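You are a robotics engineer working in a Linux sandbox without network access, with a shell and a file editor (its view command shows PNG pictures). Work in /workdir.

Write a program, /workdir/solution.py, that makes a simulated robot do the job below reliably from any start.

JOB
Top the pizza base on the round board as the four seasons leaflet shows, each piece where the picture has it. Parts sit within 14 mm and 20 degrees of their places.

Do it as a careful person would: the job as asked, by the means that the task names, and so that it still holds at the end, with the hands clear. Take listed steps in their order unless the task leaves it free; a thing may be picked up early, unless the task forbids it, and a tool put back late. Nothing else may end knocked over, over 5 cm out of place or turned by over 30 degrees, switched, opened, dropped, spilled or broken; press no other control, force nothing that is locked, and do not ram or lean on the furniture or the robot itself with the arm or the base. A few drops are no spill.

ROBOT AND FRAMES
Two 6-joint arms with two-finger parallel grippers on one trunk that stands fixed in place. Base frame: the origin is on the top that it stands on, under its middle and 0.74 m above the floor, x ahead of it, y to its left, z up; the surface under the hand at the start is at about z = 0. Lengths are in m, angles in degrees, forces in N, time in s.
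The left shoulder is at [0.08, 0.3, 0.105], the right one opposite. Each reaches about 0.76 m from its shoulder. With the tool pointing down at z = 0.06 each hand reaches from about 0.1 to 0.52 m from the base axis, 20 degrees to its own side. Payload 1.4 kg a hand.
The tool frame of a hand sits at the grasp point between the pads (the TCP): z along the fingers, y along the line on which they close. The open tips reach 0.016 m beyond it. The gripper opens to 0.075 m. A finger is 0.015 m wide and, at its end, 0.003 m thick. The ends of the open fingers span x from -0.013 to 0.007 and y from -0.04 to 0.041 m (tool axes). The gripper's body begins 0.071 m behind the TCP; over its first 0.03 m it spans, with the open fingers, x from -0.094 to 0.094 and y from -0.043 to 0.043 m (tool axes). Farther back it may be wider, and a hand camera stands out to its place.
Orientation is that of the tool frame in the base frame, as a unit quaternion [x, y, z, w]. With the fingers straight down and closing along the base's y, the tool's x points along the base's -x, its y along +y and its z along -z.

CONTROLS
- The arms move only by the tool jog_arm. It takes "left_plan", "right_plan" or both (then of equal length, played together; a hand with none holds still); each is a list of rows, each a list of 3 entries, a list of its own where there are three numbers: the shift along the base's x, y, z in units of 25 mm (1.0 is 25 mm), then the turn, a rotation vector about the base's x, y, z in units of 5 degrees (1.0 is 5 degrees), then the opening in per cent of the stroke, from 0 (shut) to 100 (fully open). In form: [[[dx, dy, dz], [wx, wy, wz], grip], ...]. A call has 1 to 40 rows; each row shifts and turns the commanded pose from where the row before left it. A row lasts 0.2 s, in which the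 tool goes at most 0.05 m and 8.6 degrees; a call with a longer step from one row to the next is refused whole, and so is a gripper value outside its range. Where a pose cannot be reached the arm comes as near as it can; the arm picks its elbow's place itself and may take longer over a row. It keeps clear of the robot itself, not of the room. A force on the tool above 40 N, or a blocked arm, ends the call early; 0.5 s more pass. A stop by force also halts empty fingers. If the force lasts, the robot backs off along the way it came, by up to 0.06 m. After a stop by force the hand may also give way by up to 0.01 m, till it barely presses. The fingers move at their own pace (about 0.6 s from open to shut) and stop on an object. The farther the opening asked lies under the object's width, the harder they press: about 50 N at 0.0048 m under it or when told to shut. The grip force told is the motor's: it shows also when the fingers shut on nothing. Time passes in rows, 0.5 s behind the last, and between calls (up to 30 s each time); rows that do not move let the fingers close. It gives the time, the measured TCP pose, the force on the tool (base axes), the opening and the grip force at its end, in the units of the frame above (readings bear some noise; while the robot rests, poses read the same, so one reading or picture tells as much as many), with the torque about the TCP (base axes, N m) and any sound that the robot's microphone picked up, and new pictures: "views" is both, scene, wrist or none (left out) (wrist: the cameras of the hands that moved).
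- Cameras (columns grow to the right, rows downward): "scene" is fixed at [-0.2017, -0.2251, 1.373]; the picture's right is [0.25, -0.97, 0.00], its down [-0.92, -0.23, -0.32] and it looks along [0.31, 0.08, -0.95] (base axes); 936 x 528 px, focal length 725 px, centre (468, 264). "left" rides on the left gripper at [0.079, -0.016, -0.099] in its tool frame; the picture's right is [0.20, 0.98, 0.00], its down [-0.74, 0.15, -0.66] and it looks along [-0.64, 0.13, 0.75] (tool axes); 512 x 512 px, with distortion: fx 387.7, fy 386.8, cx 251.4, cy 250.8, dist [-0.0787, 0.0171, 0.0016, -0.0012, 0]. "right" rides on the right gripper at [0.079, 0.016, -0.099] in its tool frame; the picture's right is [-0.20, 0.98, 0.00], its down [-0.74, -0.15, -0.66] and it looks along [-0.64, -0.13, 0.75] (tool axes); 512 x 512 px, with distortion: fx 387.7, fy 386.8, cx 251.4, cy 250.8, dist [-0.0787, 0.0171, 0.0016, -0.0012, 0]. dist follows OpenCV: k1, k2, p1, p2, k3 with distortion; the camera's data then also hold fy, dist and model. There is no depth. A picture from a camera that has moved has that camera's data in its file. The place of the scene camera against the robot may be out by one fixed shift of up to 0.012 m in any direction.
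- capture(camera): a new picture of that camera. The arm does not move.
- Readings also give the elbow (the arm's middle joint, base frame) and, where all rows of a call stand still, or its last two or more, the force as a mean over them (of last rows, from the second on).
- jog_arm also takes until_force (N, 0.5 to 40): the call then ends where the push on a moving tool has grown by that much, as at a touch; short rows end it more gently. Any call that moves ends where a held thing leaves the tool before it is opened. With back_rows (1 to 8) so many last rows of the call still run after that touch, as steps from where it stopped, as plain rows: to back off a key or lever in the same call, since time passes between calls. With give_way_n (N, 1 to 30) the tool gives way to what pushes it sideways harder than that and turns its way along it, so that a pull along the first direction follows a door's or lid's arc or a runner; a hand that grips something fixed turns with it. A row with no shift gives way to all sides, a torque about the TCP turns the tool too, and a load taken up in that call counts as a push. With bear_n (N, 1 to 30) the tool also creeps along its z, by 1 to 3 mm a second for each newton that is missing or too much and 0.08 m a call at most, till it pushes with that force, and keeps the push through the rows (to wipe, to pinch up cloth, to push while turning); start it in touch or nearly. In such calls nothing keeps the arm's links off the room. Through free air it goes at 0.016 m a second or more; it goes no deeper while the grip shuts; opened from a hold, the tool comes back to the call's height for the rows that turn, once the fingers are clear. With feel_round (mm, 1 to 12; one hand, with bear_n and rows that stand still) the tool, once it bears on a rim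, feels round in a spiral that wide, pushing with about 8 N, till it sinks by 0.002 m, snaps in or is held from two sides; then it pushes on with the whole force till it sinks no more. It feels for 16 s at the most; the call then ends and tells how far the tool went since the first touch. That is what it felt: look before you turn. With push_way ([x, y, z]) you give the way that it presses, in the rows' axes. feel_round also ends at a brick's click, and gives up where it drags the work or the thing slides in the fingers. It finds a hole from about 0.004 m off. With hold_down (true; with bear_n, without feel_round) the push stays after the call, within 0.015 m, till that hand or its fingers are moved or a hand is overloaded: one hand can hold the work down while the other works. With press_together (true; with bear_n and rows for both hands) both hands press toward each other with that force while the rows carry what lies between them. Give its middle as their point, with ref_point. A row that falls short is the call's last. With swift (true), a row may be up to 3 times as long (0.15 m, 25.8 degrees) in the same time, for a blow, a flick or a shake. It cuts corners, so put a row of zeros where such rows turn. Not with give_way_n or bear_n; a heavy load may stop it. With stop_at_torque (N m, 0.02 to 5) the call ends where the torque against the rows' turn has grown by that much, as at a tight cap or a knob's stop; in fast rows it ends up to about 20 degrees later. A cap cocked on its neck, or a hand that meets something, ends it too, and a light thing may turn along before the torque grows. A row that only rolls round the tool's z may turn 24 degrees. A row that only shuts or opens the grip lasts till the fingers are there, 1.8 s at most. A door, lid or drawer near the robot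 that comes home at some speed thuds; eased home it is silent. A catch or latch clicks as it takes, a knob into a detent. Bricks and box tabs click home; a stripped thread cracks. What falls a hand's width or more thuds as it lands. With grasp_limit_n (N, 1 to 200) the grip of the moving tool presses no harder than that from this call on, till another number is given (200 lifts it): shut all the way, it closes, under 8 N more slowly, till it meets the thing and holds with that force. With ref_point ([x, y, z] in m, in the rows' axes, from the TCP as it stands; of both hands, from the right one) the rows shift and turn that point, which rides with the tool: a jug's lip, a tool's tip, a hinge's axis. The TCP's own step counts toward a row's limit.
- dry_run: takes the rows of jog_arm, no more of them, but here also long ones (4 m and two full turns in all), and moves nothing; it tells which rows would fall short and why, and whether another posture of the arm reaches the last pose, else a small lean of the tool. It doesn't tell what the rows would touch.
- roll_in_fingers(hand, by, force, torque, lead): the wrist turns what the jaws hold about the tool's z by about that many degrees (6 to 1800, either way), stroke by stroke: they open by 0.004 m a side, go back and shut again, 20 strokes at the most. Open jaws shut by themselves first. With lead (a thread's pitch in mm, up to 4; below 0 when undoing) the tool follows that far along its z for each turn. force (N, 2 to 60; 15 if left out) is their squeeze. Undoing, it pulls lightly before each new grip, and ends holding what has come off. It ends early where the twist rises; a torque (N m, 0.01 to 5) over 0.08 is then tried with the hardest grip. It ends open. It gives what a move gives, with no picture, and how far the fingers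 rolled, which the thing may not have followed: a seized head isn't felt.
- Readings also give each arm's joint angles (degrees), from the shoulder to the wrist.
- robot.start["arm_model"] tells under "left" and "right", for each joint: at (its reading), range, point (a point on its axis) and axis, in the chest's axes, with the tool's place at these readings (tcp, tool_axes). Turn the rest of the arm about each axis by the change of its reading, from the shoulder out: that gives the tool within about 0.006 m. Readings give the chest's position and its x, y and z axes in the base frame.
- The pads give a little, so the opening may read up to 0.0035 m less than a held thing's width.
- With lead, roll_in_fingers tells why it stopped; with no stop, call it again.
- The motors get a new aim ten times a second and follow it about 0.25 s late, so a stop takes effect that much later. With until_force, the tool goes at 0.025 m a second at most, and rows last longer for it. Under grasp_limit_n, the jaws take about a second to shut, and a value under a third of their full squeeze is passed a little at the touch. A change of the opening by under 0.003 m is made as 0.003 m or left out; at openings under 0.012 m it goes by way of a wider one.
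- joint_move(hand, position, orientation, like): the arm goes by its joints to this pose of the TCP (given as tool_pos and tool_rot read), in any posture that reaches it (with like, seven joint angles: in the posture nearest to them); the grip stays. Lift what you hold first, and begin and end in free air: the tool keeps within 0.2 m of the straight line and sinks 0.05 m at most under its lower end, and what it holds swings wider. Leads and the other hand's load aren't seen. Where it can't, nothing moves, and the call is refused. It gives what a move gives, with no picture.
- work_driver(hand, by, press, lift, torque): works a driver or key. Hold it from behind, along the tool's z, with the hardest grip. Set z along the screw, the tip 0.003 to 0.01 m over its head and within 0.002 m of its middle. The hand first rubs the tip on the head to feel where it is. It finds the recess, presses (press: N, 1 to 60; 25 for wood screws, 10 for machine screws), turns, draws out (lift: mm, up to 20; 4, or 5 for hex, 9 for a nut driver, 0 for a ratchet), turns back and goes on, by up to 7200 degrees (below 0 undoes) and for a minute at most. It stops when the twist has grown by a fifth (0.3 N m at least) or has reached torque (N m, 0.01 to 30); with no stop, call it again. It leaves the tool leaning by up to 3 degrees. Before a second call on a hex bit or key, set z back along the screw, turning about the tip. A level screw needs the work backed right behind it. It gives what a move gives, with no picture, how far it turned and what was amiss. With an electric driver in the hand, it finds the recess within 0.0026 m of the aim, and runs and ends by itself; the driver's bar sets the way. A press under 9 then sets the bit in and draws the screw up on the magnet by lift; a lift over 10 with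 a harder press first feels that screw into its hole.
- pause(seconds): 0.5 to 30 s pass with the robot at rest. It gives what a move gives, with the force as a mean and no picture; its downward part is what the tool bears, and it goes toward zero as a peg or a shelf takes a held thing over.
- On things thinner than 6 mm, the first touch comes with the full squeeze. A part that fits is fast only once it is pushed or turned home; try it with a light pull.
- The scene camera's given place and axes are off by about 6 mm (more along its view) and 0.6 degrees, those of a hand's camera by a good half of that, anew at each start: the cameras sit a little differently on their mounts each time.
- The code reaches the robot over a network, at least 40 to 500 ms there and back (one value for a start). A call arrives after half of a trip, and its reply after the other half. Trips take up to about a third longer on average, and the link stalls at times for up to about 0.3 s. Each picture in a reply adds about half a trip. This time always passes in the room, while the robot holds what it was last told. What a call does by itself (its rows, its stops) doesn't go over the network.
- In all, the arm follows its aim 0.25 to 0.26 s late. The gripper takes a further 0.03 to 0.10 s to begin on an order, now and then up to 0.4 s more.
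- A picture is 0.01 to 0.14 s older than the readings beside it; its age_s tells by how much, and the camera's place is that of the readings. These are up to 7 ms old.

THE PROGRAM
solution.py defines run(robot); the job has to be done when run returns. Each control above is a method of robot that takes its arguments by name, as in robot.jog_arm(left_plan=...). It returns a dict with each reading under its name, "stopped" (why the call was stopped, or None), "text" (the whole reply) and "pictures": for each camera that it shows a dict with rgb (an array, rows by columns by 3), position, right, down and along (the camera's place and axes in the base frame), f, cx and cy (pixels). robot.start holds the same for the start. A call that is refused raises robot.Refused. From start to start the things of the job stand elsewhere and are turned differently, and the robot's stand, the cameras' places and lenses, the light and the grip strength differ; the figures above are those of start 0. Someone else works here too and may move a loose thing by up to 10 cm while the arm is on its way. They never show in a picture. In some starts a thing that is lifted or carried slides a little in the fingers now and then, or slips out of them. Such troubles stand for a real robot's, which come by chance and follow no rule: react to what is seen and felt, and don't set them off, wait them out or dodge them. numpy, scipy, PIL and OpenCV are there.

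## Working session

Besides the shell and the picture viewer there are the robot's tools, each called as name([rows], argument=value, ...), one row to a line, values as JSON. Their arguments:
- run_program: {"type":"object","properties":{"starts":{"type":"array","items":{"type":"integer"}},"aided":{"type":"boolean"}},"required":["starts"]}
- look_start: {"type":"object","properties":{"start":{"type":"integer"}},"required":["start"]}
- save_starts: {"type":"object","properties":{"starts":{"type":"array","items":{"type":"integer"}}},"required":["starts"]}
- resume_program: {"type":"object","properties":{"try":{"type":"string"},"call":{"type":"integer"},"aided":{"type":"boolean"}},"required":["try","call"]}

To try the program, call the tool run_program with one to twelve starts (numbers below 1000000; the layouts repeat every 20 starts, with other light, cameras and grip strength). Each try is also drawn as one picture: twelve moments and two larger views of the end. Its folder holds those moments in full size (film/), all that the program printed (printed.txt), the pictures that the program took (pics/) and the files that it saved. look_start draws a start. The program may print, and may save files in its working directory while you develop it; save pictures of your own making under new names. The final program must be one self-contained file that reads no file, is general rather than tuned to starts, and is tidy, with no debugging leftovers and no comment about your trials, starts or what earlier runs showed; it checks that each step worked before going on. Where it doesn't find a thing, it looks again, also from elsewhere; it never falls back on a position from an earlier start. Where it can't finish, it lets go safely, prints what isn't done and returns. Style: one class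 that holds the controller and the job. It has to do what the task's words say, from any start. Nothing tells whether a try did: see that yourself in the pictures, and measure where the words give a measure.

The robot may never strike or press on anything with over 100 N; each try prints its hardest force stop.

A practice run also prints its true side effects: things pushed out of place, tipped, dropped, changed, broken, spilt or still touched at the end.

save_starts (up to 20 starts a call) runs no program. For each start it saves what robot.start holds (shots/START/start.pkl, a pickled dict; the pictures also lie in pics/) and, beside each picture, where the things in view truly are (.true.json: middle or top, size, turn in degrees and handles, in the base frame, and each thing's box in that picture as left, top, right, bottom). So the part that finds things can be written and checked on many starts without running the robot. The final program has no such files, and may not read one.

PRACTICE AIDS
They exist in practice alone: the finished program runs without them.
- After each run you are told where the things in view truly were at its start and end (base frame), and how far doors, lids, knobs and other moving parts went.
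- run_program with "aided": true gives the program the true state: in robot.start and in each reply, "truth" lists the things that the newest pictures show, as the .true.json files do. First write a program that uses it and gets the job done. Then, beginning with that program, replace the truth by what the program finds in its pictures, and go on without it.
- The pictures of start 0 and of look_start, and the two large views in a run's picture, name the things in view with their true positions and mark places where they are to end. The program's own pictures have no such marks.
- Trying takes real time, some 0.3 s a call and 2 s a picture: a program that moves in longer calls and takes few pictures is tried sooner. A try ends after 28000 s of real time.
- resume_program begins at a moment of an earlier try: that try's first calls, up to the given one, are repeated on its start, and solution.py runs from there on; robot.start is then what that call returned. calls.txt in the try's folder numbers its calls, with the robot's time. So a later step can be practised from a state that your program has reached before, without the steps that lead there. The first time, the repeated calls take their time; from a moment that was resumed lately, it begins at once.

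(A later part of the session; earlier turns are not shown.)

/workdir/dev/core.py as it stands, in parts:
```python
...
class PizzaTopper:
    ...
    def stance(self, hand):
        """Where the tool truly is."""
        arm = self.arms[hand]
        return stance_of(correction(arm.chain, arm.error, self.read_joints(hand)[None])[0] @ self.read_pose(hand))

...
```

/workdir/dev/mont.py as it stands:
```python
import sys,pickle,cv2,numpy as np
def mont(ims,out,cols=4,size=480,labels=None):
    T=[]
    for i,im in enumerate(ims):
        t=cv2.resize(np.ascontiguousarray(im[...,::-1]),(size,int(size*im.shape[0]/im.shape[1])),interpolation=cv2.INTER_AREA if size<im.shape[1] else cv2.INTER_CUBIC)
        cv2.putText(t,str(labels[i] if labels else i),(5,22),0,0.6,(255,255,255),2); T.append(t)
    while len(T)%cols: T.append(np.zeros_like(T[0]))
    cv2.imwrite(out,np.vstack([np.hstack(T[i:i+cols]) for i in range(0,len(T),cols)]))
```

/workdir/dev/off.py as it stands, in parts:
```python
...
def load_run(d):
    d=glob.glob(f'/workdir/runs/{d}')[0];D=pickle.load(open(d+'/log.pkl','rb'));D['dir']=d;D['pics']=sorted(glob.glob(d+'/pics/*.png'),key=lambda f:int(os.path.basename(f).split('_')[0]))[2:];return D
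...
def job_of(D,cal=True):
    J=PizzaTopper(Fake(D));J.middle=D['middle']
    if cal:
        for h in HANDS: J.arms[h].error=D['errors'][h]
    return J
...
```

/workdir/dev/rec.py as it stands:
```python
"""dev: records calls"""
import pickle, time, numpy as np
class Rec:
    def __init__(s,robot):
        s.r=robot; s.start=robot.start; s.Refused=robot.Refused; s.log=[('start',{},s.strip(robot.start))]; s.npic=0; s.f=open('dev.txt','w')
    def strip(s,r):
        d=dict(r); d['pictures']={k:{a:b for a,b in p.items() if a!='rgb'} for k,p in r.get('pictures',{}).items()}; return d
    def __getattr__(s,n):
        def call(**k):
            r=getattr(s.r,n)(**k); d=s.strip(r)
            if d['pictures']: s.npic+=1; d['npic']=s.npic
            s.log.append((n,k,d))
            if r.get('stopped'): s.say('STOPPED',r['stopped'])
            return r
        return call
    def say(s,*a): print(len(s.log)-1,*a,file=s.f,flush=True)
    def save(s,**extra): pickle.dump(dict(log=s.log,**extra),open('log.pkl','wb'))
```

```bash
cd /workdir; cat dev/core.py | sed -n 521,1100p
```

```text
        if match is not None:
            first, second = match.places
            some = np.linspace(0, len(first) - 1, 10).astype(int)
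            links += [link(views, pair, both, SAUCE_Z) for both in zip(first[some], second[some])]
    return links


def piece_links(views, floor):
    found = [[piece for piece in find_pieces(view, floor) if piece.sure] for view in views]
    return [link(views, pair, (one.spot, other.spot), one.spot[2] + SHAPES[one.kind].height / 2)
            for pair in combinations(range(len(views)), 2)
            for one, other in product(found[pair[0]], found[pair[1]])
            if one.kind == other.kind and distance(one.spot, other.spot) < 0.015]


def adjust(arms, views, links):
    """Both arms' errors, such that linked rays meet on their planes and the fingertips fit."""
    first, second, out, back, height = map(np.array, zip(*links))
    joints, tools, mounts, hands = (np.array([getattr(view, name) for view in views])
                                    for name in ("joints", "read_tool", "read_mount", "hand"))
    size = len(arms) * len(ARM_ERROR)

    def residuals(guess):
        play = guess[size:].reshape(-1, 6) * PLAY
        cameras, tip_misses = tools @ rigid(play[:, :3], play[:, 3:]) @ mounts, []
        for (hand, arm), error in zip(arms.items(), guess[:size].reshape(len(arms), -1) * ARM_ERROR):
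            own, view = hands == hand, arm.tips.view
            cameras[own] = correction(arm.chain, error, joints[own]) @ cameras[own] @ remount(error)
            tips = project(view, tip_points(view.gap), view.read_mount @ remount(error))
            tip_misses.append((tips - arm.tips.pixels).ravel())
        points = on_plane(cameras[first], out, height) - cameras[second, :3, 3]
        local = np.einsum("nji,nj->ni", cameras[second, :3, :3], points)
        miss = (local[:, :2] / local[:, 2:] - back[:, :2]).ravel() / 0.004
        return np.concatenate([guess, miss / (1 + (miss / 2) ** 2) ** 0.25] + tip_misses)

    fit = least_squares(residuals, np.zeros(size + 6 * len(views)), ftol=1e-4, max_nfev=30)
    return fit.x[:size].reshape(len(arms), -1) * ARM_ERROR


# ------------------------------------------------------------------ the job

class PizzaTopper:
    """Calibrates both arms on the pizza, then brings piece after piece to its place."""

    def __init__(self, robot):
        self.robot, self.reading = robot, robot.start
        self.arms = {hand: make_arm(robot.start["arm_model"][hand], robot.start["chest position"])
                     for hand in HANDS}
        self.middle, self.turn = None, 0.0  # how the pizza lies
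        self.sauce = None                   # its speckles, in its own frame
        self.leaflet_x = np.inf             # the foot of the leaflet, which leans back from there
        self.pieces = []                    # the pieces, as last seen
        self.homes = []                     # the pieces, as they lay at first
        self.leads = []                     # where pieces went missing or were let go, latest first
        self.tries = Counter()              # how often a piece was put on each place

    # -------------------------------------------------------------- moving

    def read_pose(self, hand):
        turn = Rotation.from_quat(self.reading[hand + "_tool_rot"]).as_rotvec()
        return rigid(self.reading[hand + "_tool_pos"], turn)

    def read_joints(self, hand):
        return np.radians(self.reading[hand + "_joint angles"])[JOINTS]

    def gap(self, hand):
        return self.reading[hand + "_finger_gap"]

    def stance(self, hand):
        """Where the tool truly is."""
        arm = self.arms[hand]
        return stance_of(correction(arm.chain, arm.error, self.read_joints(hand)[None])[0] @ self.read_pose(hand))

    def reachable(self, hand, stances):
        """Which stances the arm reaches with the gripper clear of the leaflet and of the arm's foot."""
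        arm, poses = self.arms[hand], tool_poses(stances)
        body = apply(poses, BODY)
        clear = (body[..., 0] - 0.5 * body[..., 2]).max(1) < self.leaflet_x
        clear &= distance(apply(poses, BULGES), arm.foot).min(1) > FOOT_ROOM
        return inverse(arm, poses)[1] & clear

    def within_reach(self, hand, stances):
        """The stances, drawn in towards the arm's foot (or out from it) as far as is needed."""
        stances, foot = np.array(stances), self.arms[hand].foot
        ways = unit(stances[:, :2] - foot) * np.where(distance(stances, foot) > 0.25, -1, 1)[:, None]
        out = np.ones(len(stances), bool)
        for _ in range(40):
            out[out] = ~self.reachable(hand, stances[out])
            if not out.any():
                break
            stances[out, :2] += 0.008 * ways[out]
        return stances

    def path_to(self, hand, goal, pace):
        """Stances, pace (m) apart at most, that swing round the arm's foot to the goal."""
        foot, ends = self.arms[hand].foot, np.array([self.stance(hand), goal])
        swing = bearing(ends[:, :2] - foot)
        polar = np.c_[distance(ends, foot), swing, ends[:, 2], wrap(ends[:, 3] - swing), ends[:, 4]]
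        change = polar[1] - polar[0]
        length = np.linalg.norm(change[:3] * [1, polar[:, 0].max(), 1])
        turn = np.hypot(change[1] + change[3], change[4])
        count = int(max(length / pace, turn / np.radians(7.5))) + 1
        reach, swing, z, yaw, tilt = (polar[0] + np.linspace(0, 1, count + 1)[1:, None] * change).T
        path = np.c_[foot + reach[:, None] * heading(swing), z, swing + yaw, tilt]
        if count > 1 and distance(*ends) > 0.02:
            path[:-1] = self.within_reach(hand, path[:-1])
        return path

    def jog(self, hand, steps, **options):
        """Runs steps of shift and turn, then lets the arm settle; False if it was stopped."""
        grip = 100 * self.arms[hand].opening / STROKE
        rows = [[(step[:3] / 0.025).tolist(), (np.degrees(step[3:]) / 5).tolist(), grip]
                for step in np.vstack([steps, np.zeros((2, 6))])]
        self.reading = self.robot.jog_arm(**{hand + "_plan": rows}, **options)
        return not self.reading["stopped"]

    def move(self, hand, goal, pace=0.03, **options):
        """Brings the true tool to a stance; False if the move was stopped."""
        arm, poses = self.arms[hand], tool_poses(self.path_to(hand, goal, pace))
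        poses = np.linalg.inv(correction(arm.chain, arm.error, inverse(arm, poses)[0])) @ poses
        steps = difference(np.concatenate([self.read_pose(hand)[None], poses[:-1]]), poses)
        parts = (np.linalg.norm(steps.reshape(-1, 2, 3), axis=2) / [0.048, 0.148]).max(1).astype(int) + 1
        steps = np.repeat(steps / parts[:, None], parts, 0)
        return all(self.jog(hand, steps[first:first + 38], **options) for first in range(0, len(steps), 38))

    def lower(self, hand, goal):
        """Comes down to a stance in stages, each of which makes up for the lag of the last.

        A touch just above the goal ends the descent; one higher up has to show twice.
        """
        touches = 0
        for height in (0.028, 0.004, 0.0, 0.0, 0.0):
            touches += not self.move(hand, raised(goal, height), 0.012, until_force=TOUCH_FORCE)
            miss = self.stance(hand) - goal
            there = abs(miss[2]) < 0.0008 and np.hypot(*miss[:2]) < 0.002
            if there or touches > (miss[2] > 0.004):
                break
        if np.linalg.norm(miss[:3]) > 0.007:
            self.arms[hand].blocked.append(goal)
            return False
        return True

    def rise(self, hand):
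        """Goes straight up till the fingertips, and a piece in them, clear all toppings."""
        stance = self.stance(hand)
        short = CARRY_Z + 0.02 - stance[2]
        return short < 0.006 or self.move(hand, raised(stance, short), 0.012)

    def set_fingers(self, hand, opening):
        self.arms[hand].opening = opening
        self.jog(hand, np.zeros((1, 6)))

    def park(self, hand):
        """Takes a hand out of the other's way, to its own side."""
        foot = self.arms[hand].foot
        swing = np.sign(foot[1]) * np.radians(15)
        goal = np.r_[foot + 0.2 * heading(swing), 0.12, swing, np.radians(10)]
        if distance(self.stance(hand), goal) > 0.03:
            self.rise(hand)
            self.move(hand, goal)

    def take_over(self, hand):
        self.park(HANDS[1 - HANDS.index(hand)])
        self.rise(hand)

    # -------------------------------------------------------------- looking

    def picture(self, hand):
        """A picture of the hand's camera, with all that is needed to measure in it."""
        shot, tool = self.robot.capture(camera=hand)["pictures"][hand], self.read_pose(hand)
        axes = np.transpose([shot["right"], shot["down"], shot["along"]])
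        camera = rigid(shot["position"], Rotation.from_matrix(axes).as_rotvec())
        view = Record(hand=hand, rgb=smooth(shot["rgb"].astype(np.float32), 0.8), dist=shot["dist"],
                      lens=np.array([[shot["f"], 0, shot["cx"]], [0, shot["fy"], shot["cy"]], [0, 0, 1]]),
                      gap=self.gap(hand), joints=self.read_joints(hand),
                      read_tool=tool, read_mount=np.linalg.inv(tool) @ camera)
        return self.correct_view(view)

    def correct_view(self, view):
        arm = self.arms[view.hand]
        view.mount = view.read_mount @ remount(arm.error)
        view.camera = correction(arm.chain, arm.error, view.joints[None])[0] @ view.read_tool @ view.mount
        view.free = free_mask(view, 5 if arm.error.any() else 20)
        return view

    def go_and_see(self, hand, point, height=0.1, turn=0.0, tilt=15.0):
        """A picture of a point of the table, turned by some degrees from the arm's own direction."""
        self.take_over(hand)
        out = point[:2] - self.arms[hand].foot
        yaw, tilt = bearing(out) + np.radians(turn), min(tilt, np.interp(np.hypot(*out), (0.12, 0.3), (-8, 30)))
        place = point[:2] - heading(yaw) * height * np.tan(np.radians(tilt + 8))
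        self.arms[hand].opening = STROKE
        self.move(hand, self.within_reach(hand, [np.r_[place, height, yaw, np.radians(tilt)]])[0])
        return self.picture(hand)

    def nearer_hand(self, point):
        return min(HANDS, key=lambda hand: distance(point, self.arms[hand].foot))

    def on_pizza(self, points):
        return distance(points, self.middle) < PIZZA_RADIUS

    def floor(self, points):
        return np.where(self.on_pizza(points), SAUCE_Z, TRAY_Z)

    def find_pizza(self):
        """Sweeps the table, from its middle outwards, till a disc of sauce shows."""
        for hand in HANDS:
            foot, views = self.arms[hand].foot, []
            for reach, swing in product((0.4, 0.25), np.radians([35, 10, 60, -15, -40])):
                point = foot + reach * heading(-np.sign(foot[1]) * swing)
                views.append(self.go_and_see(hand, point, 0.13, tilt=20))
                middle, share = find_sauce(views, (0.35, 0.0), 0.6, 0.005)
                if share > 0.55:
                    self.middle, self.leaflet_x = middle, middle[0] + PIZZA_RADIUS - 0.01
                    return
        raise RuntimeError("no pizza base was found")

    def survey(self, hand):
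        """Overlapping pictures of the pizza and of the table on the hand's side of it."""
        arm = self.arms[hand]
        side, inward = np.sign(arm.foot[1]), unit(arm.foot - self.middle)
        views = []
        for shift in (0.0, 0.04):
            views += [self.go_and_see(hand, self.middle + (back + shift) * inward, height, turn * side, tilt)
                      for back, height, turn, tilt in PIZZA_LOOKS]
            arm.tips = find_tips(views)
            if arm.tips is not None:
                return views + [self.go_and_see(hand, self.middle + [x, y * side], height, turn * side, tilt)
                                for x, y, height, turn, tilt in TRAY_LOOKS]
        raise RuntimeError(f"the {hand} fingertips can't be made out")

    def calibrate(self):
        """Finds the arms' errors, then the pizza's middle, its speckles and the pieces."""
        views = [view for hand in HANDS for view in self.survey(hand)]
        links = sauce_links(views, self.middle)
        if {views[number].hand for one in links for number in one[:2]} != set(HANDS):
            raise RuntimeError("the pictures of the pizza don't match each other")
        self.fit_arms(views, links)
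        self.fit_arms(views, links + piece_links(views, self.floor))
        self.middle = find_sauce(views, self.middle, 0.2, 0.001)[0]
        self.leaflet_x = self.middle[0] + PIZZA_RADIUS - 0.005
        texture, seen = sum(np.array(sauce_texture(view, self.middle)) for view in views)
        self.sauce = speckles(texture / np.maximum(seen, 1), seen, np.zeros(2))
        for view in views:
            self.note_pieces(view)
        self.homes = [Record(kind=piece.kind, spot=piece.spot.copy()) for piece in self.pieces]

    def fit_arms(self, views, links):
        for arm, error in zip(self.arms.values(), adjust(self.arms, views, links)):
            arm.error = error
        for view in views:
            self.correct_view(view)

    def follow_pizza(self, view):
        """Finds the pizza anew by its speckles; what lies on it goes along."""
        if distance(view.camera[:3, 3], self.middle) > 0.3:
            return
        match = match_speckles(self.sauce, speckles(*sauce_texture(view, self.middle), self.middle), 0.002)
        if match is not None:
            middle, turn = match.motion[:, 2], bearing(match.motion[:, 0])
            for piece in self.pieces:
                if self.on_pizza(piece.spot):
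                    out = piece.spot[:2] - self.middle
                    piece.spot[:2] = middle + np.hypot(*out) * heading(bearing(out) + turn - self.turn)
                    piece.spot[3] += turn - self.turn
            self.middle, self.turn = middle, turn

    def forget(self, piece, lead=True):
        self.pieces = [other for other in self.pieces if other is not piece]
        if lead:
            self.leads.insert(0, piece)

    def note_pieces(self, view):
        """Brings the list of pieces up to date with a view; gives the pieces that it shows."""
        expected, shown = [piece for piece in self.pieces if in_plain_sight(view, piece)], []
        for new in find_pieces(view, self.floor, expected):
            old = min((piece for piece in self.pieces if room_between(piece, new.kind, new.spot) < -0.004),
                      key=lambda piece: distance(piece.spot, new.spot), default=None)
            if old is None and new.sure:
                self.pieces.append(new)
                shown.append(new)
            elif old is not None:
                same = new.kind == old.kind or not self.is_laid(old)
                if same and new.sure and new.range < max(old.range, CLOSE_SIGHT):
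                    vars(old).update(vars(new))
                shown.append(old)
        for piece in expected:
            if all(piece is not other for other in shown):
                self.forget(piece)
        return shown

    def take_in(self, view):
        self.follow_pizza(view)
        return self.note_pieces(view)

    def of_kind(self, kind):
        return [piece for piece in self.pieces if piece.kind == kind]

    def search(self, kind):
        """Looks round, first where a piece of this kind went missing, till none is missing."""
        leads = [lead.spot[:2] for lead in self.leads if lead.kind == kind
                 and all(distance(lead.spot, piece.spot) > 0.02 for piece in self.of_kind(kind))][:2]
        grid = [self.middle + [x, y] for x in (-0.18, -0.06, 0.06) for y in np.arange(-0.42, 0.43, 0.12)]
        grid.sort(key=lambda point: distance(point, (leads + [self.middle])[0]))
        for point, turn in [*product(leads, (0, 50, -50)), *product(grid, (0,))]:
            self.take_in(self.go_and_see(self.nearer_hand(point), point, turn=turn))
            if len(self.of_kind(kind)) >= len(RECIPE[kind]):
                return True
        return False

    def review(self):
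        """Looks closely at each quarter of the pizza."""
        for x, y in ((0.055, -0.055), (-0.055, -0.055), (-0.055, 0.055), (0.055, 0.055)):
            point = self.on_base(x, y, 0.0)
            self.take_in(self.go_and_see(self.nearer_hand(point), point, height=0.095, tilt=12))

    # -------------------------------------------------------------- planning

    def on_base(self, x, y, yaw):
        """The spot for a place on the pizza, as the pizza now lies."""
        place = self.middle + x * heading(self.turn) + y * heading(self.turn + np.pi / 2)
        return np.r_[place, SAUCE_Z, yaw + self.turn]

    def sits_on(self, piece, place):
        """Whether a piece is on a place; a little more is allowed where several tries did no better."""
        spot, slack = self.on_base(*place), 1.4 if self.tries[place] > 2 else 1.0
        askew = abs(wrap(piece.spot[3] - spot[3], np.pi)) if SHAPES[piece.kind].length else 0.0
        return askew < slack * STRAIGHT_ENOUGH and distance(piece.spot, spot) < slack * NEAR_ENOUGH

    def is_laid(self, piece):
        return any(self.sits_on(piece, place) for place in RECIPE[piece.kind])

    def open_places(self, kind):
        return [place for place in RECIPE[kind]
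                if not any(self.sits_on(piece, place) for piece in self.of_kind(kind))]

    def clearance(self, stances, gap, spot):
        """Least room between the gripper and the crust or any piece but one at the spot."""
        corners = finger_sections(gap)
        corners = np.concatenate([corners[:, :3], (corners[:, :2] + corners[:, 1:3]) / 2], 1)
        points = apply(tool_poses(stances), np.vstack([corners.reshape(-1, 3), BODY]))
        radius = distance(points, self.middle)
        room = np.max([SAUCE_RADIUS - radius, radius - BOARD_RADIUS, points[..., 2] - CRUST_Z], 0)
        for piece in self.pieces:
            if room_beside(piece, spot) > 0.003:
                above = points[..., 2] - piece.spot[2] - SHAPES[piece.kind].height
                room = np.minimum(room, np.maximum(room_beside(piece, points), above))
        return room.min(1)

    def grips(self, kind, spot):
        """For each hand and tilt, the cost and the yaw of the best way to hold a piece at a spot."""
        form, costs, best_yaws = SHAPES[kind], [], []
        for hand, arm in self.arms.items():
            swing = bearing(spot[:2] - arm.foot)
            yaws = spot[3] + np.array([0, np.pi]) if form.length else swing + np.radians(np.arange(-105, 106, 15))
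            stances = grip_stance(kind, spot, yaws, TILTS[:, None]).reshape(-1, 5)
            room = self.clearance(stances, 2 * form.radius + 0.01, spot)
            cost = (stances[:, 4] / 0.3) ** 2 + wrap(stances[:, 3] - swing) ** 2 + 6 * np.exp(-room / 0.004)
            for blocked in arm.blocked:
                cost += 8 * (distance(stances, blocked) < 0.02) * (abs(wrap(stances[:, 3] - blocked[3])) < 0.5)
            able = self.reachable(hand, stances) & self.reachable(hand, raised(stances, CARRY_Z - spot[2]))
            cost = np.where(able, cost, np.inf).reshape(len(TILTS), -1)
            costs.append(cost.min(1))
            best_yaws.append(yaws[cost.argmin(1)])
        return Record(spot=spot.copy(), costs=np.array(costs), yaws=np.array(best_yaws))

    @staticmethod
    def best_carry(piece, start, end, place=None):
        """The hand, tilt and yaws that best join two sets of grips; the piece stays level."""
        costs = start.costs + end.costs
        best = np.unravel_index(costs.argmin(), costs.shape)
        return Record(piece=piece, cost=costs[best], hand=HANDS[best[0]], tilt=TILTS[best[1]],
                      take=start.yaws[best], put=end.yaws[best], spot=end.spot, place=place)

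    def spare_grips(self, kind):
        """Grips at the free spots where a piece may wait: on a tray or, failing that, on the pizza."""
        spots = [home.spot for home in self.homes if SHAPES[home.kind].length >= SHAPES[kind].length]
        yaws = (0, np.pi / 2) if SHAPES[kind].length else (0,)
        spots += [self.on_base(x, y, yaw) for x, y, yaw in product((-0.058, 0.058), (-0.058, 0.058), yaws)]
        spare = [self.grips(kind, spot) for spot in spots
                 if all(room_between(piece, kind, spot) > 0.008 for piece in self.pieces)]
        for grips in spare:
            grips.costs += 4 * self.on_pizza(grips.spot)
        return spare

    def carry_aside(self, piece, end=None):
        """A carry to a free spot, from which the piece can go on to the end grips if given."""
        start, options = self.grips(piece.kind, piece.spot), []
        for stop in self.spare_grips(piece.kind):
            options.append(self.best_carry(piece, start, stop))
            options[-1].cost += 0 if end is None else self.best_carry(piece, stop, end).cost
        carry = min(options, key=lambda option: option.cost, default=None)
        return carry if carry is not None and np.isfinite(carry.cost) else None

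    def next_carry(self, kind):
        """Shares the loose pieces of a kind out among its open places and picks what to do first."""
        places = self.open_places(kind)
        loose = [piece for piece in self.of_kind(kind) if not self.is_laid(piece)]
        if not loose:
            return None
        starts = [self.grips(kind, piece.spot) for piece in loose]
        ends = [self.grips(kind, self.on_base(*place)) for place in places]
        carries = [[self.best_carry(piece, start, end, place) for end, place in zip(ends, places)]
                   for piece, start in zip(loose, starts)]
        costs = [[min(carry.cost, 100) + 40 * distance(carry.piece.spot, carry.spot) ** 0.5 for carry in row]
                 for row in carries]
        row, column = min(zip(*linear_sum_assignment(costs)), key=lambda pair: (
            not self.on_pizza(loose[pair[0]].spot), np.isinf(carries[pair[0]][pair[1]].cost), pair[1]))
        carry = carries[row][column]
        for other in self.pieces:
            if other is not carry.piece and room_between(other, kind, carry.spot) < 0.001:
                return self.carry_aside(other)
        return carry if np.isfinite(carry.cost) else self.carry_aside(carry.piece, ends[column])

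    # -------------------------------------------------------------- handling

    def holds(self, hand, force=0.3 * GRIP_FORCE):
        return self.reading[hand + "_gripper_force"] > force

    def close_on(self, hand, width):
        """Closes till the fingers press lightly; they meet the piece in the least step they can make."""
        short_of = width + LEAST_STEP
        for _ in range(3):
            self.set_fingers(hand, short_of)
            self.set_fingers(hand, self.gap(hand) - LEAST_STEP)
            if self.holds(hand, GRIP_FORCE):
                return True
            short_of = self.gap(hand) + 0.0018
            self.set_fingers(hand, width + 0.007)
        return False

    def pick(self, carry):
        """Grips a piece; False if it isn't where it was seen or the fingers don't get hold of it."""
        hand, piece = carry.hand, carry.piece
        kind, form, planned = piece.kind, SHAPES[piece.kind], piece.spot.copy()
        self.take_over(hand)
        self.arms[hand].opening = form.held + 0.015
        if not self.move(hand, hover_stance(kind, planned, carry.take, carry.tilt)):
            return False
        if all(piece is not shown for shown in self.take_in(self.picture(hand))):
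            self.forget(piece)
            return False
        turned = wrap(piece.spot[3] - planned[3], np.pi) if form.length else 0.0
        if piece.kind != kind or distance(piece.spot, planned) > 0.012 or abs(turned) > 0.2:
            return False
        carry.take += turned
        return self.lower(hand, grip_stance(kind, piece.spot, carry.take, carry.tilt)) and self.close_on(hand, form.held)

    def hover(self, hand, goal):
        """Lifts the held piece and takes it to a stance; goes on after a stop unless the piece is lost."""
        for _ in range(3):
            there = self.rise(hand) and self.holds(hand) and self.move(hand, goal)
            if there or not self.holds(hand):
                break
        return there and self.holds(hand)

    def put(self, carry, spot, yaw, place=None):
        """Sets the held piece down, level, on a spot, or on a place as the pizza then lies."""
        hand, kind = carry.hand, carry.piece.kind
        if not self.hover(hand, hover_stance(kind, spot, yaw, carry.tilt)):
            return False
        if place is not None:
            self.follow_pizza(self.picture(hand))
            spot, yaw = self.on_base(*place), yaw + self.on_base(*place)[3] - spot[3]
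            self.tries[place] += 1
        return self.lower(hand, grip_stance(kind, spot, yaw, carry.tilt))

    def let_go(self, hand):
        """Opens the fingers just enough to clear what they hold, and lifts them away."""
        if self.holds(hand):
            self.set_fingers(hand, self.gap(hand) + 0.011)
        self.rise(hand)

    def bring(self, carry):
        """One try at a carry, and a look at what came of it; a piece that won't go down goes back."""
        hand, piece = carry.hand, carry.piece
        if self.pick(carry):
            self.forget(piece, lead=False)
            if not self.put(carry, carry.spot, carry.put, carry.place) and self.holds(hand):
                self.put(carry, piece.spot, carry.take)
            self.leads.insert(0, Record(kind=piece.kind, spot=self.stance(hand)[:4]))
            self.let_go(hand)
            self.take_in(self.picture(hand))

    # -------------------------------------------------------------- the recipe

    def lay(self, kind):
        """Works on one step of the leaflet till each of its places is seen to be filled."""
        findable = True
        for _ in range(8 + 3 * len(RECIPE[kind])):
            if findable and len(self.of_kind(kind)) < len(RECIPE[kind]):
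                findable = self.search(kind)
            if not self.open_places(kind):
                return
            carry = self.next_carry(kind)
            if carry is None:
                break
            self.bring(carry)
        if self.open_places(kind):
            raise RuntimeError(f"no way was found to lay all of the {kind}")

    def undone(self):
        return [kind for kind in RECIPE if self.middle is None or self.open_places(kind)]

    def run(self):
        try:
            self.find_pizza()
            self.calibrate()
            for _ in range(3):
                for kind in self.undone():
                    self.lay(kind)
                self.review()
                if not self.undone():
                    break
        except Exception as trouble:
            print("Stopped:", trouble)
        for hand in HANDS:
            self.let_go(hand)
            self.park(hand)
        print("Not done: " + ", ".join(self.undone()) if self.undone() else "The pizza is topped.")


def run(robot):
    PizzaTopper(robot).run()
```

```bash
cd /workdir; cat dev/tail.py dev/ev.py dev/off.py dev/devcfg.py dev/build.sh; ls runs | tail -20; cat runs/019_start6/dev.txt | head -100
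```

```text
# ---- dev only
import sys, time, traceback
sys.path.insert(0,'/workdir/dev')
from rec import Rec
import devcfg
np.set_printoptions(linewidth=200,suppress=True,precision=1)
class Dev(PizzaTopper):
    grip='';drop=False;rng=np.random.default_rng(int(time.time()*1000)%100000)
    def truth(s): return [t for t in s.robot.log[-1][2].get('truth',[])]
    def calibrate(s):
        t=time.process_time();super().calibrate();say=s.robot.say;s.mid0=s.middle.copy();s.dropped=Counter()
        say('cal',s.middle*1e3,len(s.sauce.places),'cpu',round(time.process_time()-t),{k:len(s.of_kind(k)) for k in RECIPE})
        for h in HANDS:
            x=s.arms[h].error;E=[]
            for p in s.pieces:
                for t in s.robot.start.get('truth',[]):
                    if distance(np.array(t['centre']),p.spot)<.025 and (p.spot[1]>s.middle[1])==(h=='left'): E.append((p.spot[:2]-t['centre'][:2])*1e3)
            say(' ',h,np.degrees(x[OFFSETS]),np.degrees(x[SAG]),x[FOOT]*1e3,x[MOUNT]*1e3,'err',np.mean(E,0) if E else '',np.std(E,0) if E else '')
    def forget(s,p,lead=True):
        if lead and hasattr(s,'mid0'): s.robot.say('  FORGET',p.kind,p.spot[:2]*1e3)
        super().forget(p,lead)
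    def search(s,k):
        s.robot.say('  SEARCH',k);r=super().search(k);s.robot.say('  SEARCHED',r);return r
    def pick(s,c):
        r=super().pick(c)
        if not r: s.robot.say('  PICK FAILED',s.gap(c.hand))
        k=c.piece.kind
        if r and s.dropped[k]<devcfg.DROPS.get(k,0) and c.place and distance(c.piece.spot,c.spot)>0.15: s.drop=True;s.dropped[k]+=1
        return r
    def jog(s,h,steps,**o):
        if s.drop and len(steps)>5 and not o and np.abs(steps[:,:2]).sum()>0.1:
            s.drop=False;n=s.rng.integers(1,len(steps)-1);g=100*s.arms[h].opening/STROKE
            rows=[[(x[:3]/0.025).tolist(),(np.degrees(x[3:])/5).tolist(),g+(9 if j>=n else 0)] for j,x in enumerate(steps[:n+2])]
            s.arms[h].opening+=.09*STROKE
            s.reading=s.robot.jog_arm(**{h+'_plan':rows});s.robot.say('  DROP at',s.stance(h)[:3]*1e3);return False
        return super().jog(h,steps,**o)
    def close_on(s,h,w):
        i=len(s.robot.log);r=super().close_on(h,w);s.grip=f"g{s.gap(h)*1e3:.1f}/{s.reading[h+'_gripper_force']}x{(len(s.robot.log)-i+1)//3}";return r
    def lower(s,h,g):
        r=super().lower(h,g)
        if not r: s.robot.say('  LOWER FAILED',(s.stance(h)-g)*1e3)
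        return r
    def bring(s,c):
        i=len(s.robot.log);sp=c.piece.spot.copy();s.grip='';super().bring(c)
        w=s.on_base(*c.place) if c.place else c.spot
        n=[p for p in s.pieces if distance(p.spot,w)<0.025]
        s.robot.say(f'[{i}]',s.grip,c.piece.kind,c.hand,'RELAY' if c.place is None else '',(sp[:2]*1e3).round(),round(c.cost,1),np.degrees([c.tilt,wrap(c.take),wrap(c.put)]).round(),'->',*[f"{p.kind[:4]} {(p.spot-w)[:2]*1e3} {p.score:.2f}" for p in n],*[f"tilt {t['name'][:8]} {t['tilt']} {np.array(t['centre'])*1e3}" for t in s.truth() if t.get('tilt',0)>3])
    def lay(s,k):
        try: super().lay(k)
        except RuntimeError:
            if not devcfg.GO_ON: raise
            s.robot.say('  GAVE UP',k)
        except Exception: s.robot.say(traceback.format_exc());raise
def run(robot):
    r=Rec(robot);J=Dev(r)
    try: J.run()
    except Exception: r.say(traceback.format_exc())
    r.say('END',J.undone(),J.middle*1e3,round(np.degrees(J.turn),1),len(J.pieces),'cpu',round(time.process_time()))
    r.save(errors={h:J.arms[h].error for h in HANDS},middle=getattr(J,'mid0',J.middle),end=(J.middle,J.turn,[(p.kind,p.spot) for p in J.pieces]))
"""short report of runs"""
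import sys,glob,re
for d in sorted(sum((glob.glob(f'/workdir/runs/{a}*') for a in sys.argv[1:]),[])):
    L=open(d+'/dev.txt').read().splitlines();print('==',d.split('/')[-1],L[0][:22],open(d+'/printed.txt').read().strip()[:200])
    G={}
    for l in L[3:]:
        m=re.search(r'g([\d.]+)/([\d.]+)x(\d) (\w+)',l)
        if m: G.setdefault(m[4][:4],[]).append(m[2]+("'"*(int(m[3])-1)))
        e=re.search(r'-> \w+ \[ *(-?[\d.]+) +(-?[\d.]+)',l)
        if re.search('[A-Z]{3}|tilt|Error|File',l) or ('->' in l and (not e or (float(e[1])**2+float(e[2])**2)>25)): print('  ',l[:190])
    print('  ',' | '.join(k+' '+' '.join(v) for k,v in G.items()))
"""offline helpers"""
import pickle, sys, glob, os
from core import *
from mont import mont
np.set_printoptions(linewidth=200,suppress=True,precision=2)
NAME={'mozz':'mozzarella','yell':'pepper','toma':'tomato','cour':'courgette','mush':'mushroom','blac':'olive'}
def load_run(d):
    d=glob.glob(f'/workdir/runs/{d}')[0];D=pickle.load(open(d+'/log.pkl','rb'));D['dir']=d;D['pics']=sorted(glob.glob(d+'/pics/*.png'),key=lambda f:int(os.path.basename(f).split('_')[0]))[2:];return D
def rgb_of(D,i): return cv2.imread(D['pics'][D['log'][i][2]['npic']])[...,::-1].copy()
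def show(D,idx,out='../tmp/a.png',cols=4,size=480): mont([rgb_of(D,i) for i in idx],out,cols,size,idx)
def caps(D,a=0,b=10**6): return [i for i,(n,k,r) in enumerate(D['log']) if n=='capture' and a<=i<=b]
class Fake:
    def __init__(s,D): s.D=D;s.start=D['log'][0][2];s.i=0
    def capture(s,camera):
        r=dict(s.D['log'][s.i][2]);r['pictures']={camera:dict(r['pictures'][camera],rgb=rgb_of(s.D,s.i))};return r
def job_of(D,cal=True):
    J=PizzaTopper(Fake(D));J.middle=D['middle']
    if cal:
        for h in HANDS: J.arms[h].error=D['errors'][h]
    return J
def view_at(J,i):
    L=J.robot.D['log'];J.robot.i=i;j=i
    while L[j][0]=='capture': j-=1
    J.reading=L[j][2];v=J.picture(L[i][1]['camera']);v.i=i;v.truth=L[i][2].get('truth',[]);v.raw=rgb_of(J.robot.D,i);return v
def draw(J,idx,cols=3,size=512,verbose=True):
    ims=[]
    for i in idx:
        v=view_at(J,i);P=find_pieces(v,J.floor);im=v.raw.copy()
        for p in P:
            for q in outline(v,SHAPES[p.kind],p.spot[None])[0][0]: cv2.circle(im,tuple(q.astype(int)),1,(0,255,0) if p.sure else (0,0,255),-1)
        if verbose: print(i,*[f"{p.kind[:4]}{(p.spot[:2]*1e3).round()}{p.score:.2f}{'' if p.sure else '?'}" for p in P])
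        ims.append(im)
    mont(ims,'../tmp/a.png',cols,size,idx)
DROPS={};GO_ON=False
cd /workdir/dev && cat core.py tail.py > ../solution.py && python -c "
import sys; sys.path.insert(0,'/workdir'); import solution"
008_start4
009_start18
010_start18
011_start18
012_start18
013_start18
014_start18
015_start18
016_start18
017_start1
017_start2
017_start3
017_start5
017_start6
017_start7
018_start3
019_start1
019_start3
019_start6
019_start9
60 cal [326.   3.] 781 cpu 25 {'mozzarella': 1, 'pepper': 4, 'tomato': 3, 'courgette': 3, 'mushroom': 3, 'olive': 4}
60   right [-0.1 -0.3  0.5  0.5 -0.9 -2.9] [-0.   1.1 -0.5  1.4 -0.1  0. ] [-10.5   2.2  -3.7  -7.5 -12.8   0. ] [-2.6 -0.2 -9.2  0.3  3.  -2.5] err [-14.9   2.6] [0.8 0.4]
60   left [-0.7  0.1  0.4  6.5  0.4 -0.2] [ 0.   0.5  0.1  1.3 -0.2 -0. ] [ 10.5  -2.2  -7.9   1.4 -12.4   0. ] [ 0.5 -1.1 -2.   3.4 -6.   0.1] err [-17.7   3.2] [0.4 0.7]
77 STOPPED stopped in row 3 (right hand): the held thing left the tool; the commanded pose is now the measured one
80 [61] g35.0/3.3x2 mozzarella right  [ 191. -324.] 1.1 [ 0. 50. 49.] -> mozz [-1.2 -0.1] 1.12
93 STOPPED stopped in row 2 (left hand): the force on the tool changed by as much as was asked; the commanded pose now lies on the row's line, as far along as the tool got
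94 STOPPED stopped in row 2 (left hand): the force on the tool changed by as much as was asked; the commanded pose now lies on the row's line, as far along as the tool got
94   LOWER FAILED [ 46.1 -34.8  18.3 -21.6 206.3]
95 STOPPED stopped in row 2 (left hand): the force on the tool passed its limit at 74 N (the readings are from after the stop); the commanded pose is now the measured one
105 [81] g12.7/3.1x1 pepper left  [247. 376.] 2.0 [ 0. 90. -0.] ->
128 [106] g12.7/4.2x2 pepper left  [246. 376.] 10.1 [ 5. 90.  0.] -> pepp [ 2.5 -1.2] 1.10
148 [129] g12.7/4.3x2 pepper left  [192. 376.] 1.7 [  5.  91. -90.] -> pepp [ 0.6 -0.4] 1.12
167 [149] g12.7/3.9x2 pepper left  [192. 259.] 2.6 [  0. -90.  -0.] -> pepp [-1.6  1. ] 1.13
188 [168] g12.7/3.4x2 pepper left  [248. 260.] 2.6 [  0. -90. -91.] -> pepp [ 0.6 -0.4] 1.14
207 [189] g30.5/3.2x2 tomato left  [407. 394.] 0.3 [  0.  15. -39.] -> toma [-1.4  1.3] 1.04
223 [208] g31.2/3.1x1 tomato left  [408. 319.] 1.5 [ 0.  3. 10.] -> toma [-0.1 -0.4] 1.09
240 [224] g31.0/3.5x1 tomato left  [395. 265.] 2.1 [  0.  -6. -93.] -> toma [-0.1  1.7] 1.04
249 STOPPED stopped in row 3 (right hand): the held thing left the tool; the commanded pose is now the measured one
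260 [241] g30.7/4.0x1 courgette right  [ 377. -408.] 0.3 [  0. -19.  55.] -> cour [-0.1  0.3] 1.13
276 [261] g30.7/4.5x1 courgette right  [ 380. -333.] 1.7 [  5.  -6. -10.] -> mush [-4.2  0.5] 1.06
276   SEARCH courgette
345   SEARCHED False
366 [346] g30.7/2.9x2 courgette right  [ 384. -257.] 2.0 [ 0.  8. 94.] -> cour [ 0.3 -1.6] 1.06
367 END ['courgette', 'mushroom', 'olive'] [329.8  -2.3] -0.6 18 cpu 50
```

```bash
cd /workdir/dev; cat > /tmp/x.py <<'E'
from off import *
D=load_run('019_start6');J=job_of(D);L=D['log']
for i in range(81,106):
    n,k,r=L[i]
    if n=='capture': print(i,'cap');continue
    J.reading=r;h='left'
    st=J.stance(h)
    P=k.get('left_plan')
    tot=np.sum([p[0] for p in P],0)*25 if P else None
    tr=np.sum([p[1] for p in P],0)*5 if P else None
    print(i,round(r['t'],1),'rows',len(P) if P else list(k),tot,tr,k.get('until_force'),'st',st[:3]*1e3,np.degrees(st[3:]),'F',r['left_force'],'j',r['left_joint angles'],r['stopped'] and r['stopped'][:90])
print([ (t['name'],t['centre']) for t in L[81][2]['truth']])
E
PYTHONPATH=. python /tmp/x.py; cat ../runs/019_start3/dev.txt
```

```text
60 cal [345.   1.] 722 cpu 24 {'mozzarella': 1, 'pepper': 2, 'tomato': 3, 'courgette': 3, 'mushroom': 3, 'olive': 4}
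60   right [0.  0.2 0.6 0.3 0.8 4.4] [-0.   1.1 -0.5  0.5 -0.4 -0. ] [  4.9  -0.2  -6.1  -5.1 -24.1  -0. ] [-0.4  0.3  2.1  2.   2.6  2.6] err [2.1 0.5] [0.5 0.8]
60   left [ 0.3  0.4  0.2 -2.2  0.8  1.7] [-0.   1.3 -0.3  0.9  0.2 -0. ] [ -4.9   0.2  -3.2   0.5 -21.2  -0. ] [ 1.8  2.5  2.1 -3.9  8.6  1.1] err [ 3. -0.] [0.7 0.2]
80 [61] g34.8/3.7x2 mozzarella right  [ 203. -362.] 0.6 [ 0. 22. 47.] -> mozz [ 0.3 -0.8] 1.20
80   SEARCH pepper
151   SEARCHED False
170 [152] g12.7/4.5x2 pepper left  [269. 372.] 2.5 [ 0. 90.  0.] -> pepp [0.8 0.9] 1.14
189 [171] g12.7/4.5x2 pepper left  [268. 257.] 2.7 [  0. -90. -90.] -> pepp [-0.9 -1.1] 1.15
211 [190] g12.7/4.0x2 pepper left  [213. 259.] 2.9 [ 10. -90.   0.] -> pepp [ 2.4 -1.5] 1.14
212 END ['pepper', 'tomato', 'courgette', 'mushroom', 'olive'] [345.7   0.6] 0.1 17 cpu 37Traceback (most recent call last):
  File "/tmp/x.py", line 1, in <module>
    from off import *
  File "/workdir/dev/off.py", line 3, in <module>
    from core import *
  File "/workdir/dev/core.py", line 13, in <module>
    import cv2
ModuleNotFoundError: No module named 'cv2'
```

```bash
cd /workdir/dev; echo $PYTHONPATH; cp /tmp/x.py x.py; python x.py
```

```text
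81 131.1 rows ['right_plan'] None None None st [253.61 354.68 120.53] [14.65  9.69] F [0.1, -0.3, 0.3] j [-16.2, -16.4, 0.0, 116.9, 63.4, 89.4, -2.0] None
82 134.3 rows 13 [-10.56  27.86 -52.33] [-13.13   3.    75.87] None st [244.86 375.18  71.22] [90.89  0.07] F [1.0, -0.2, 1.0] j [-33.9, -11.5, 0.0, 125.4, 59.9, 90.2, 56.6] None
83 cap
84 136.5 rows 4 [  2.51   0.   -20.67] [-0.03 -0.35 -0.73] 8.0 st [248.79 375.35  50.61] [90.74  0.11] F [-0.8, 0.0, -0.3] j [-33.4, -10.1, 0.0, 129.1, 54.4, 90.0, 56.9] None
85 138.5 rows 5 [ -1.56   0.14 -24.33] [-0.04  0.13 -0.55] 8.0 st [246.57 373.67  25.55] [90.27 -0.17] F [0.2, 0.6, 1.2] j [-33.6, -8.7, 0.0, 133.8, 48.2, 89.7, 56.2] None
86 139.7 rows 3 [ 0.72  1.57 -3.14] [ 0.18  0.2  -0.05] 8.0 st [247.55 374.65  22.45] [90.27 -0.18] F [0.5, -0.6, 0.4] j [-33.7, -8.1, 0.0, 134.2, 47.3, 89.7, 56.1] None
87 141.0 rows 3 [0. 0. 0.] [0. 0. 0.] None st [247.46 374.75  22.55] [90.27 -0.1 ] F [-0.2, -0.7, 0.3] j [-33.7, -8.1, 0.0, 134.2, 47.3, 89.7, 56.1] None
88 142.2 rows 3 [0. 0. 0.] [0. 0. 0.] None st [247.26 374.85  22.57] [90.11 -0.11] F [0.3, 0.9, -0.4] j [-33.7, -8.1, 0.0, 134.2, 47.3, 89.7, 55.9] None
89 144.1 rows 7 [ 0.16 -0.33 49.43] [-0.01  0.27  0.02] None st [248.54 375.43  69.98] [90.11 -0.1 ] F [-0.2, 0.7, -0.4] j [-33.6, -11.0, 0.0, 125.2, 59.1, 89.7, 56.1] None
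90 148.9 rows 21 [ 143.91 -409.39   -0.14] [  1.04  -0.44 -90.19] None st [421.41 -15.94  66.9 ] [-0.09  5.51] F [-4.8, 3.9, -2.8] j [39.1, 52.9, 0.0, 38.5, 75.1, 89.5, 38.8] None
91 cap
92 150.8 rows 4 [-11.81  14.79  -7.04] [3.91 5.46 0.22] 8.0 st [434.03 -18.45  57.81] [-0.36  6.03] F [1.8, -1.5, -2.0] j [38.3, 55.5, 0.0, 35.7, 74.2, 88.9, 37.9] None
93 151.9 rows 5 [-24.61  16.92 -22.39] [4.93 6.04 0.55] 8.0 st [436.63 -20.74  59.48] [-0.44  7.08] F [-3.4, 3.1, -1.4] j [38.4, 55.2, 0.0, 36.0, 73.2, 89.3, 37.9] stopped in row 2 (left hand): the force on the tool changed by as much as was asked; the c
94 153.2 rows 6 [-27.11  19.17 -28.59] [5.16 7.08 0.58] 8.0 st [455.81 -36.71  53.77] [-0.91 11.82] F [3.8, -3.2, 0.8] j [39.1, 58.1, 0.0, 31.7, 70.0, 91.3, 38.3] stopped in row 2 (left hand): the force on the tool changed by as much as was asked; the c
95 156.3 rows 4 [-1.19  0.27 18.77] [ 6.14 -0.06  0.55] None st [439.18 -22.61 -15.15] [0.84 0.14] F [0.7, 0.6, 10.0] j [38.2, 75.8, 0.0, 13.2, 83.6, 88.6, 38.7] stopped in row 2 (left hand): the force on the tool passed its limit at 74 N (the readings
96 157.1 rows 10 [-0.5   1.5  91.35] [ 0.64 -0.01  0.01] None st [436.46 -20.68 -10.47] [ 0.84 -0.19] F [0.6, 0.5, -2.2] j [38.2, 77.3, 0.0, 9.2, 86.6, 88.6, 38.7] None
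97 162.5 rows 24 [-180.42  432.89   81.37] [-0.37  0.55 89.39] None st [253.46 370.81  73.16] [89.46  1.88] F [0.8, 1.6, -0.4] j [-30.8, -12.4, 0.0, 125.3, 58.8, 91.0, 58.2] None
98 164.5 rows 4 [ -6.99   5.8  -23.77] [-1.63  0.98  0.62] 8.0 st [246.34 375.2   53.23] [91.04  0.53] F [0.9, -0.5, 0.8] j [-33.4, -10.9, 0.0, 129.0, 55.2, 90.4, 57.1] None
99 166.6 rows 5 [  0.84   0.24 -27.03] [-0.42  0.06 -0.89] 8.0 st [247.63 375.68  26.94] [90.26 -0.01] F [0.0, -0.5, 0.2] j [-33.6, -8.4, 0.0, 133.2, 48.5, 90.0, 56.2] None
100 167.7 rows 3 [-0.38 -0.43 -4.54] [ 0.02  0.03 -0.06] 8.0 st [247.45 375.81  23.7 ] [90.25  0.13] F [0.6, -0.6, -0.4] j [-33.8, -8.0, 0.0, 133.8, 47.6, 90.0, 56.1] None
101 168.9 rows 3 [-0.08 -0.63 -1.24] [-0.14  0.03 -0.07] 8.0 st [246.85 375.14  21.02] [90.09 -0.03] F [-0.3, -0.2, 0.1] j [-33.7, -7.9, 0.0, 134.4, 47.0, 90.0, 56.1] None
102 170.1 rows 3 [0.52 0.07 1.46] [0.01 0.03 0.1 ] 8.0 st [246.89 374.42  21.64] [89.93 -0.02] F [0.2, 0.1, -0.6] j [-33.5, -8.0, 0.0, 134.3, 47.2, 90.0, 56.1] None
103 171.4 rows 3 [0. 0. 0.] [0. 0. 0.] None st [247.16 374.82  22.49] [90.09 -0.09] F [-1.9, -1.4, -0.8] j [-33.5, -7.7, 0.0, 133.8, 47.6, 90.0, 56.1] None
104 173.4 rows 7 [ 0.06 -0.26 49.74] [ 0.01 -0.21 -0.01] None st [248.24 376.47  70.62] [90.26 -0.44] F [-0.6, -0.3, -0.4] j [-33.8, -10.5, 0.0, 124.8, 59.6, 89.7, 56.0] None
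105 cap
[('mozzarella ball', [0.341, 0.001, 0.031]), ('yellow pepper strip', [0.21, 0.373, 0.01]), ('yellow pepper strip', [0.21, 0.257, 0.01]), ('yellow pepper strip', [0.265, 0.373, 0.01]), ('yellow pepper strip', [0.265, 0.257, 0.01]), ('tomato half', [0.425, 0.39, 0.014]), ('tomato half', [0.425, 0.315, 0.014]), ('tomato half', [0.425, 0.24, 0.014]), ('courgette round', [0.399, -0.26, 0.012]), ('courgette round', [0.395, -0.335, 0.012]), ('courgette round', [0.391, -0.41, 0.012]), ('mushroom cap', [0.345, 0.39, 0.013]), ('mushroom cap', [0.345, 0.315, 0.013]), ('mushroom cap', [0.345, 0.24, 0.013]), ('black olive', [0.299, -0.243, 0.015]), ('black olive', [0.296, -0.301, 0.015])]
```

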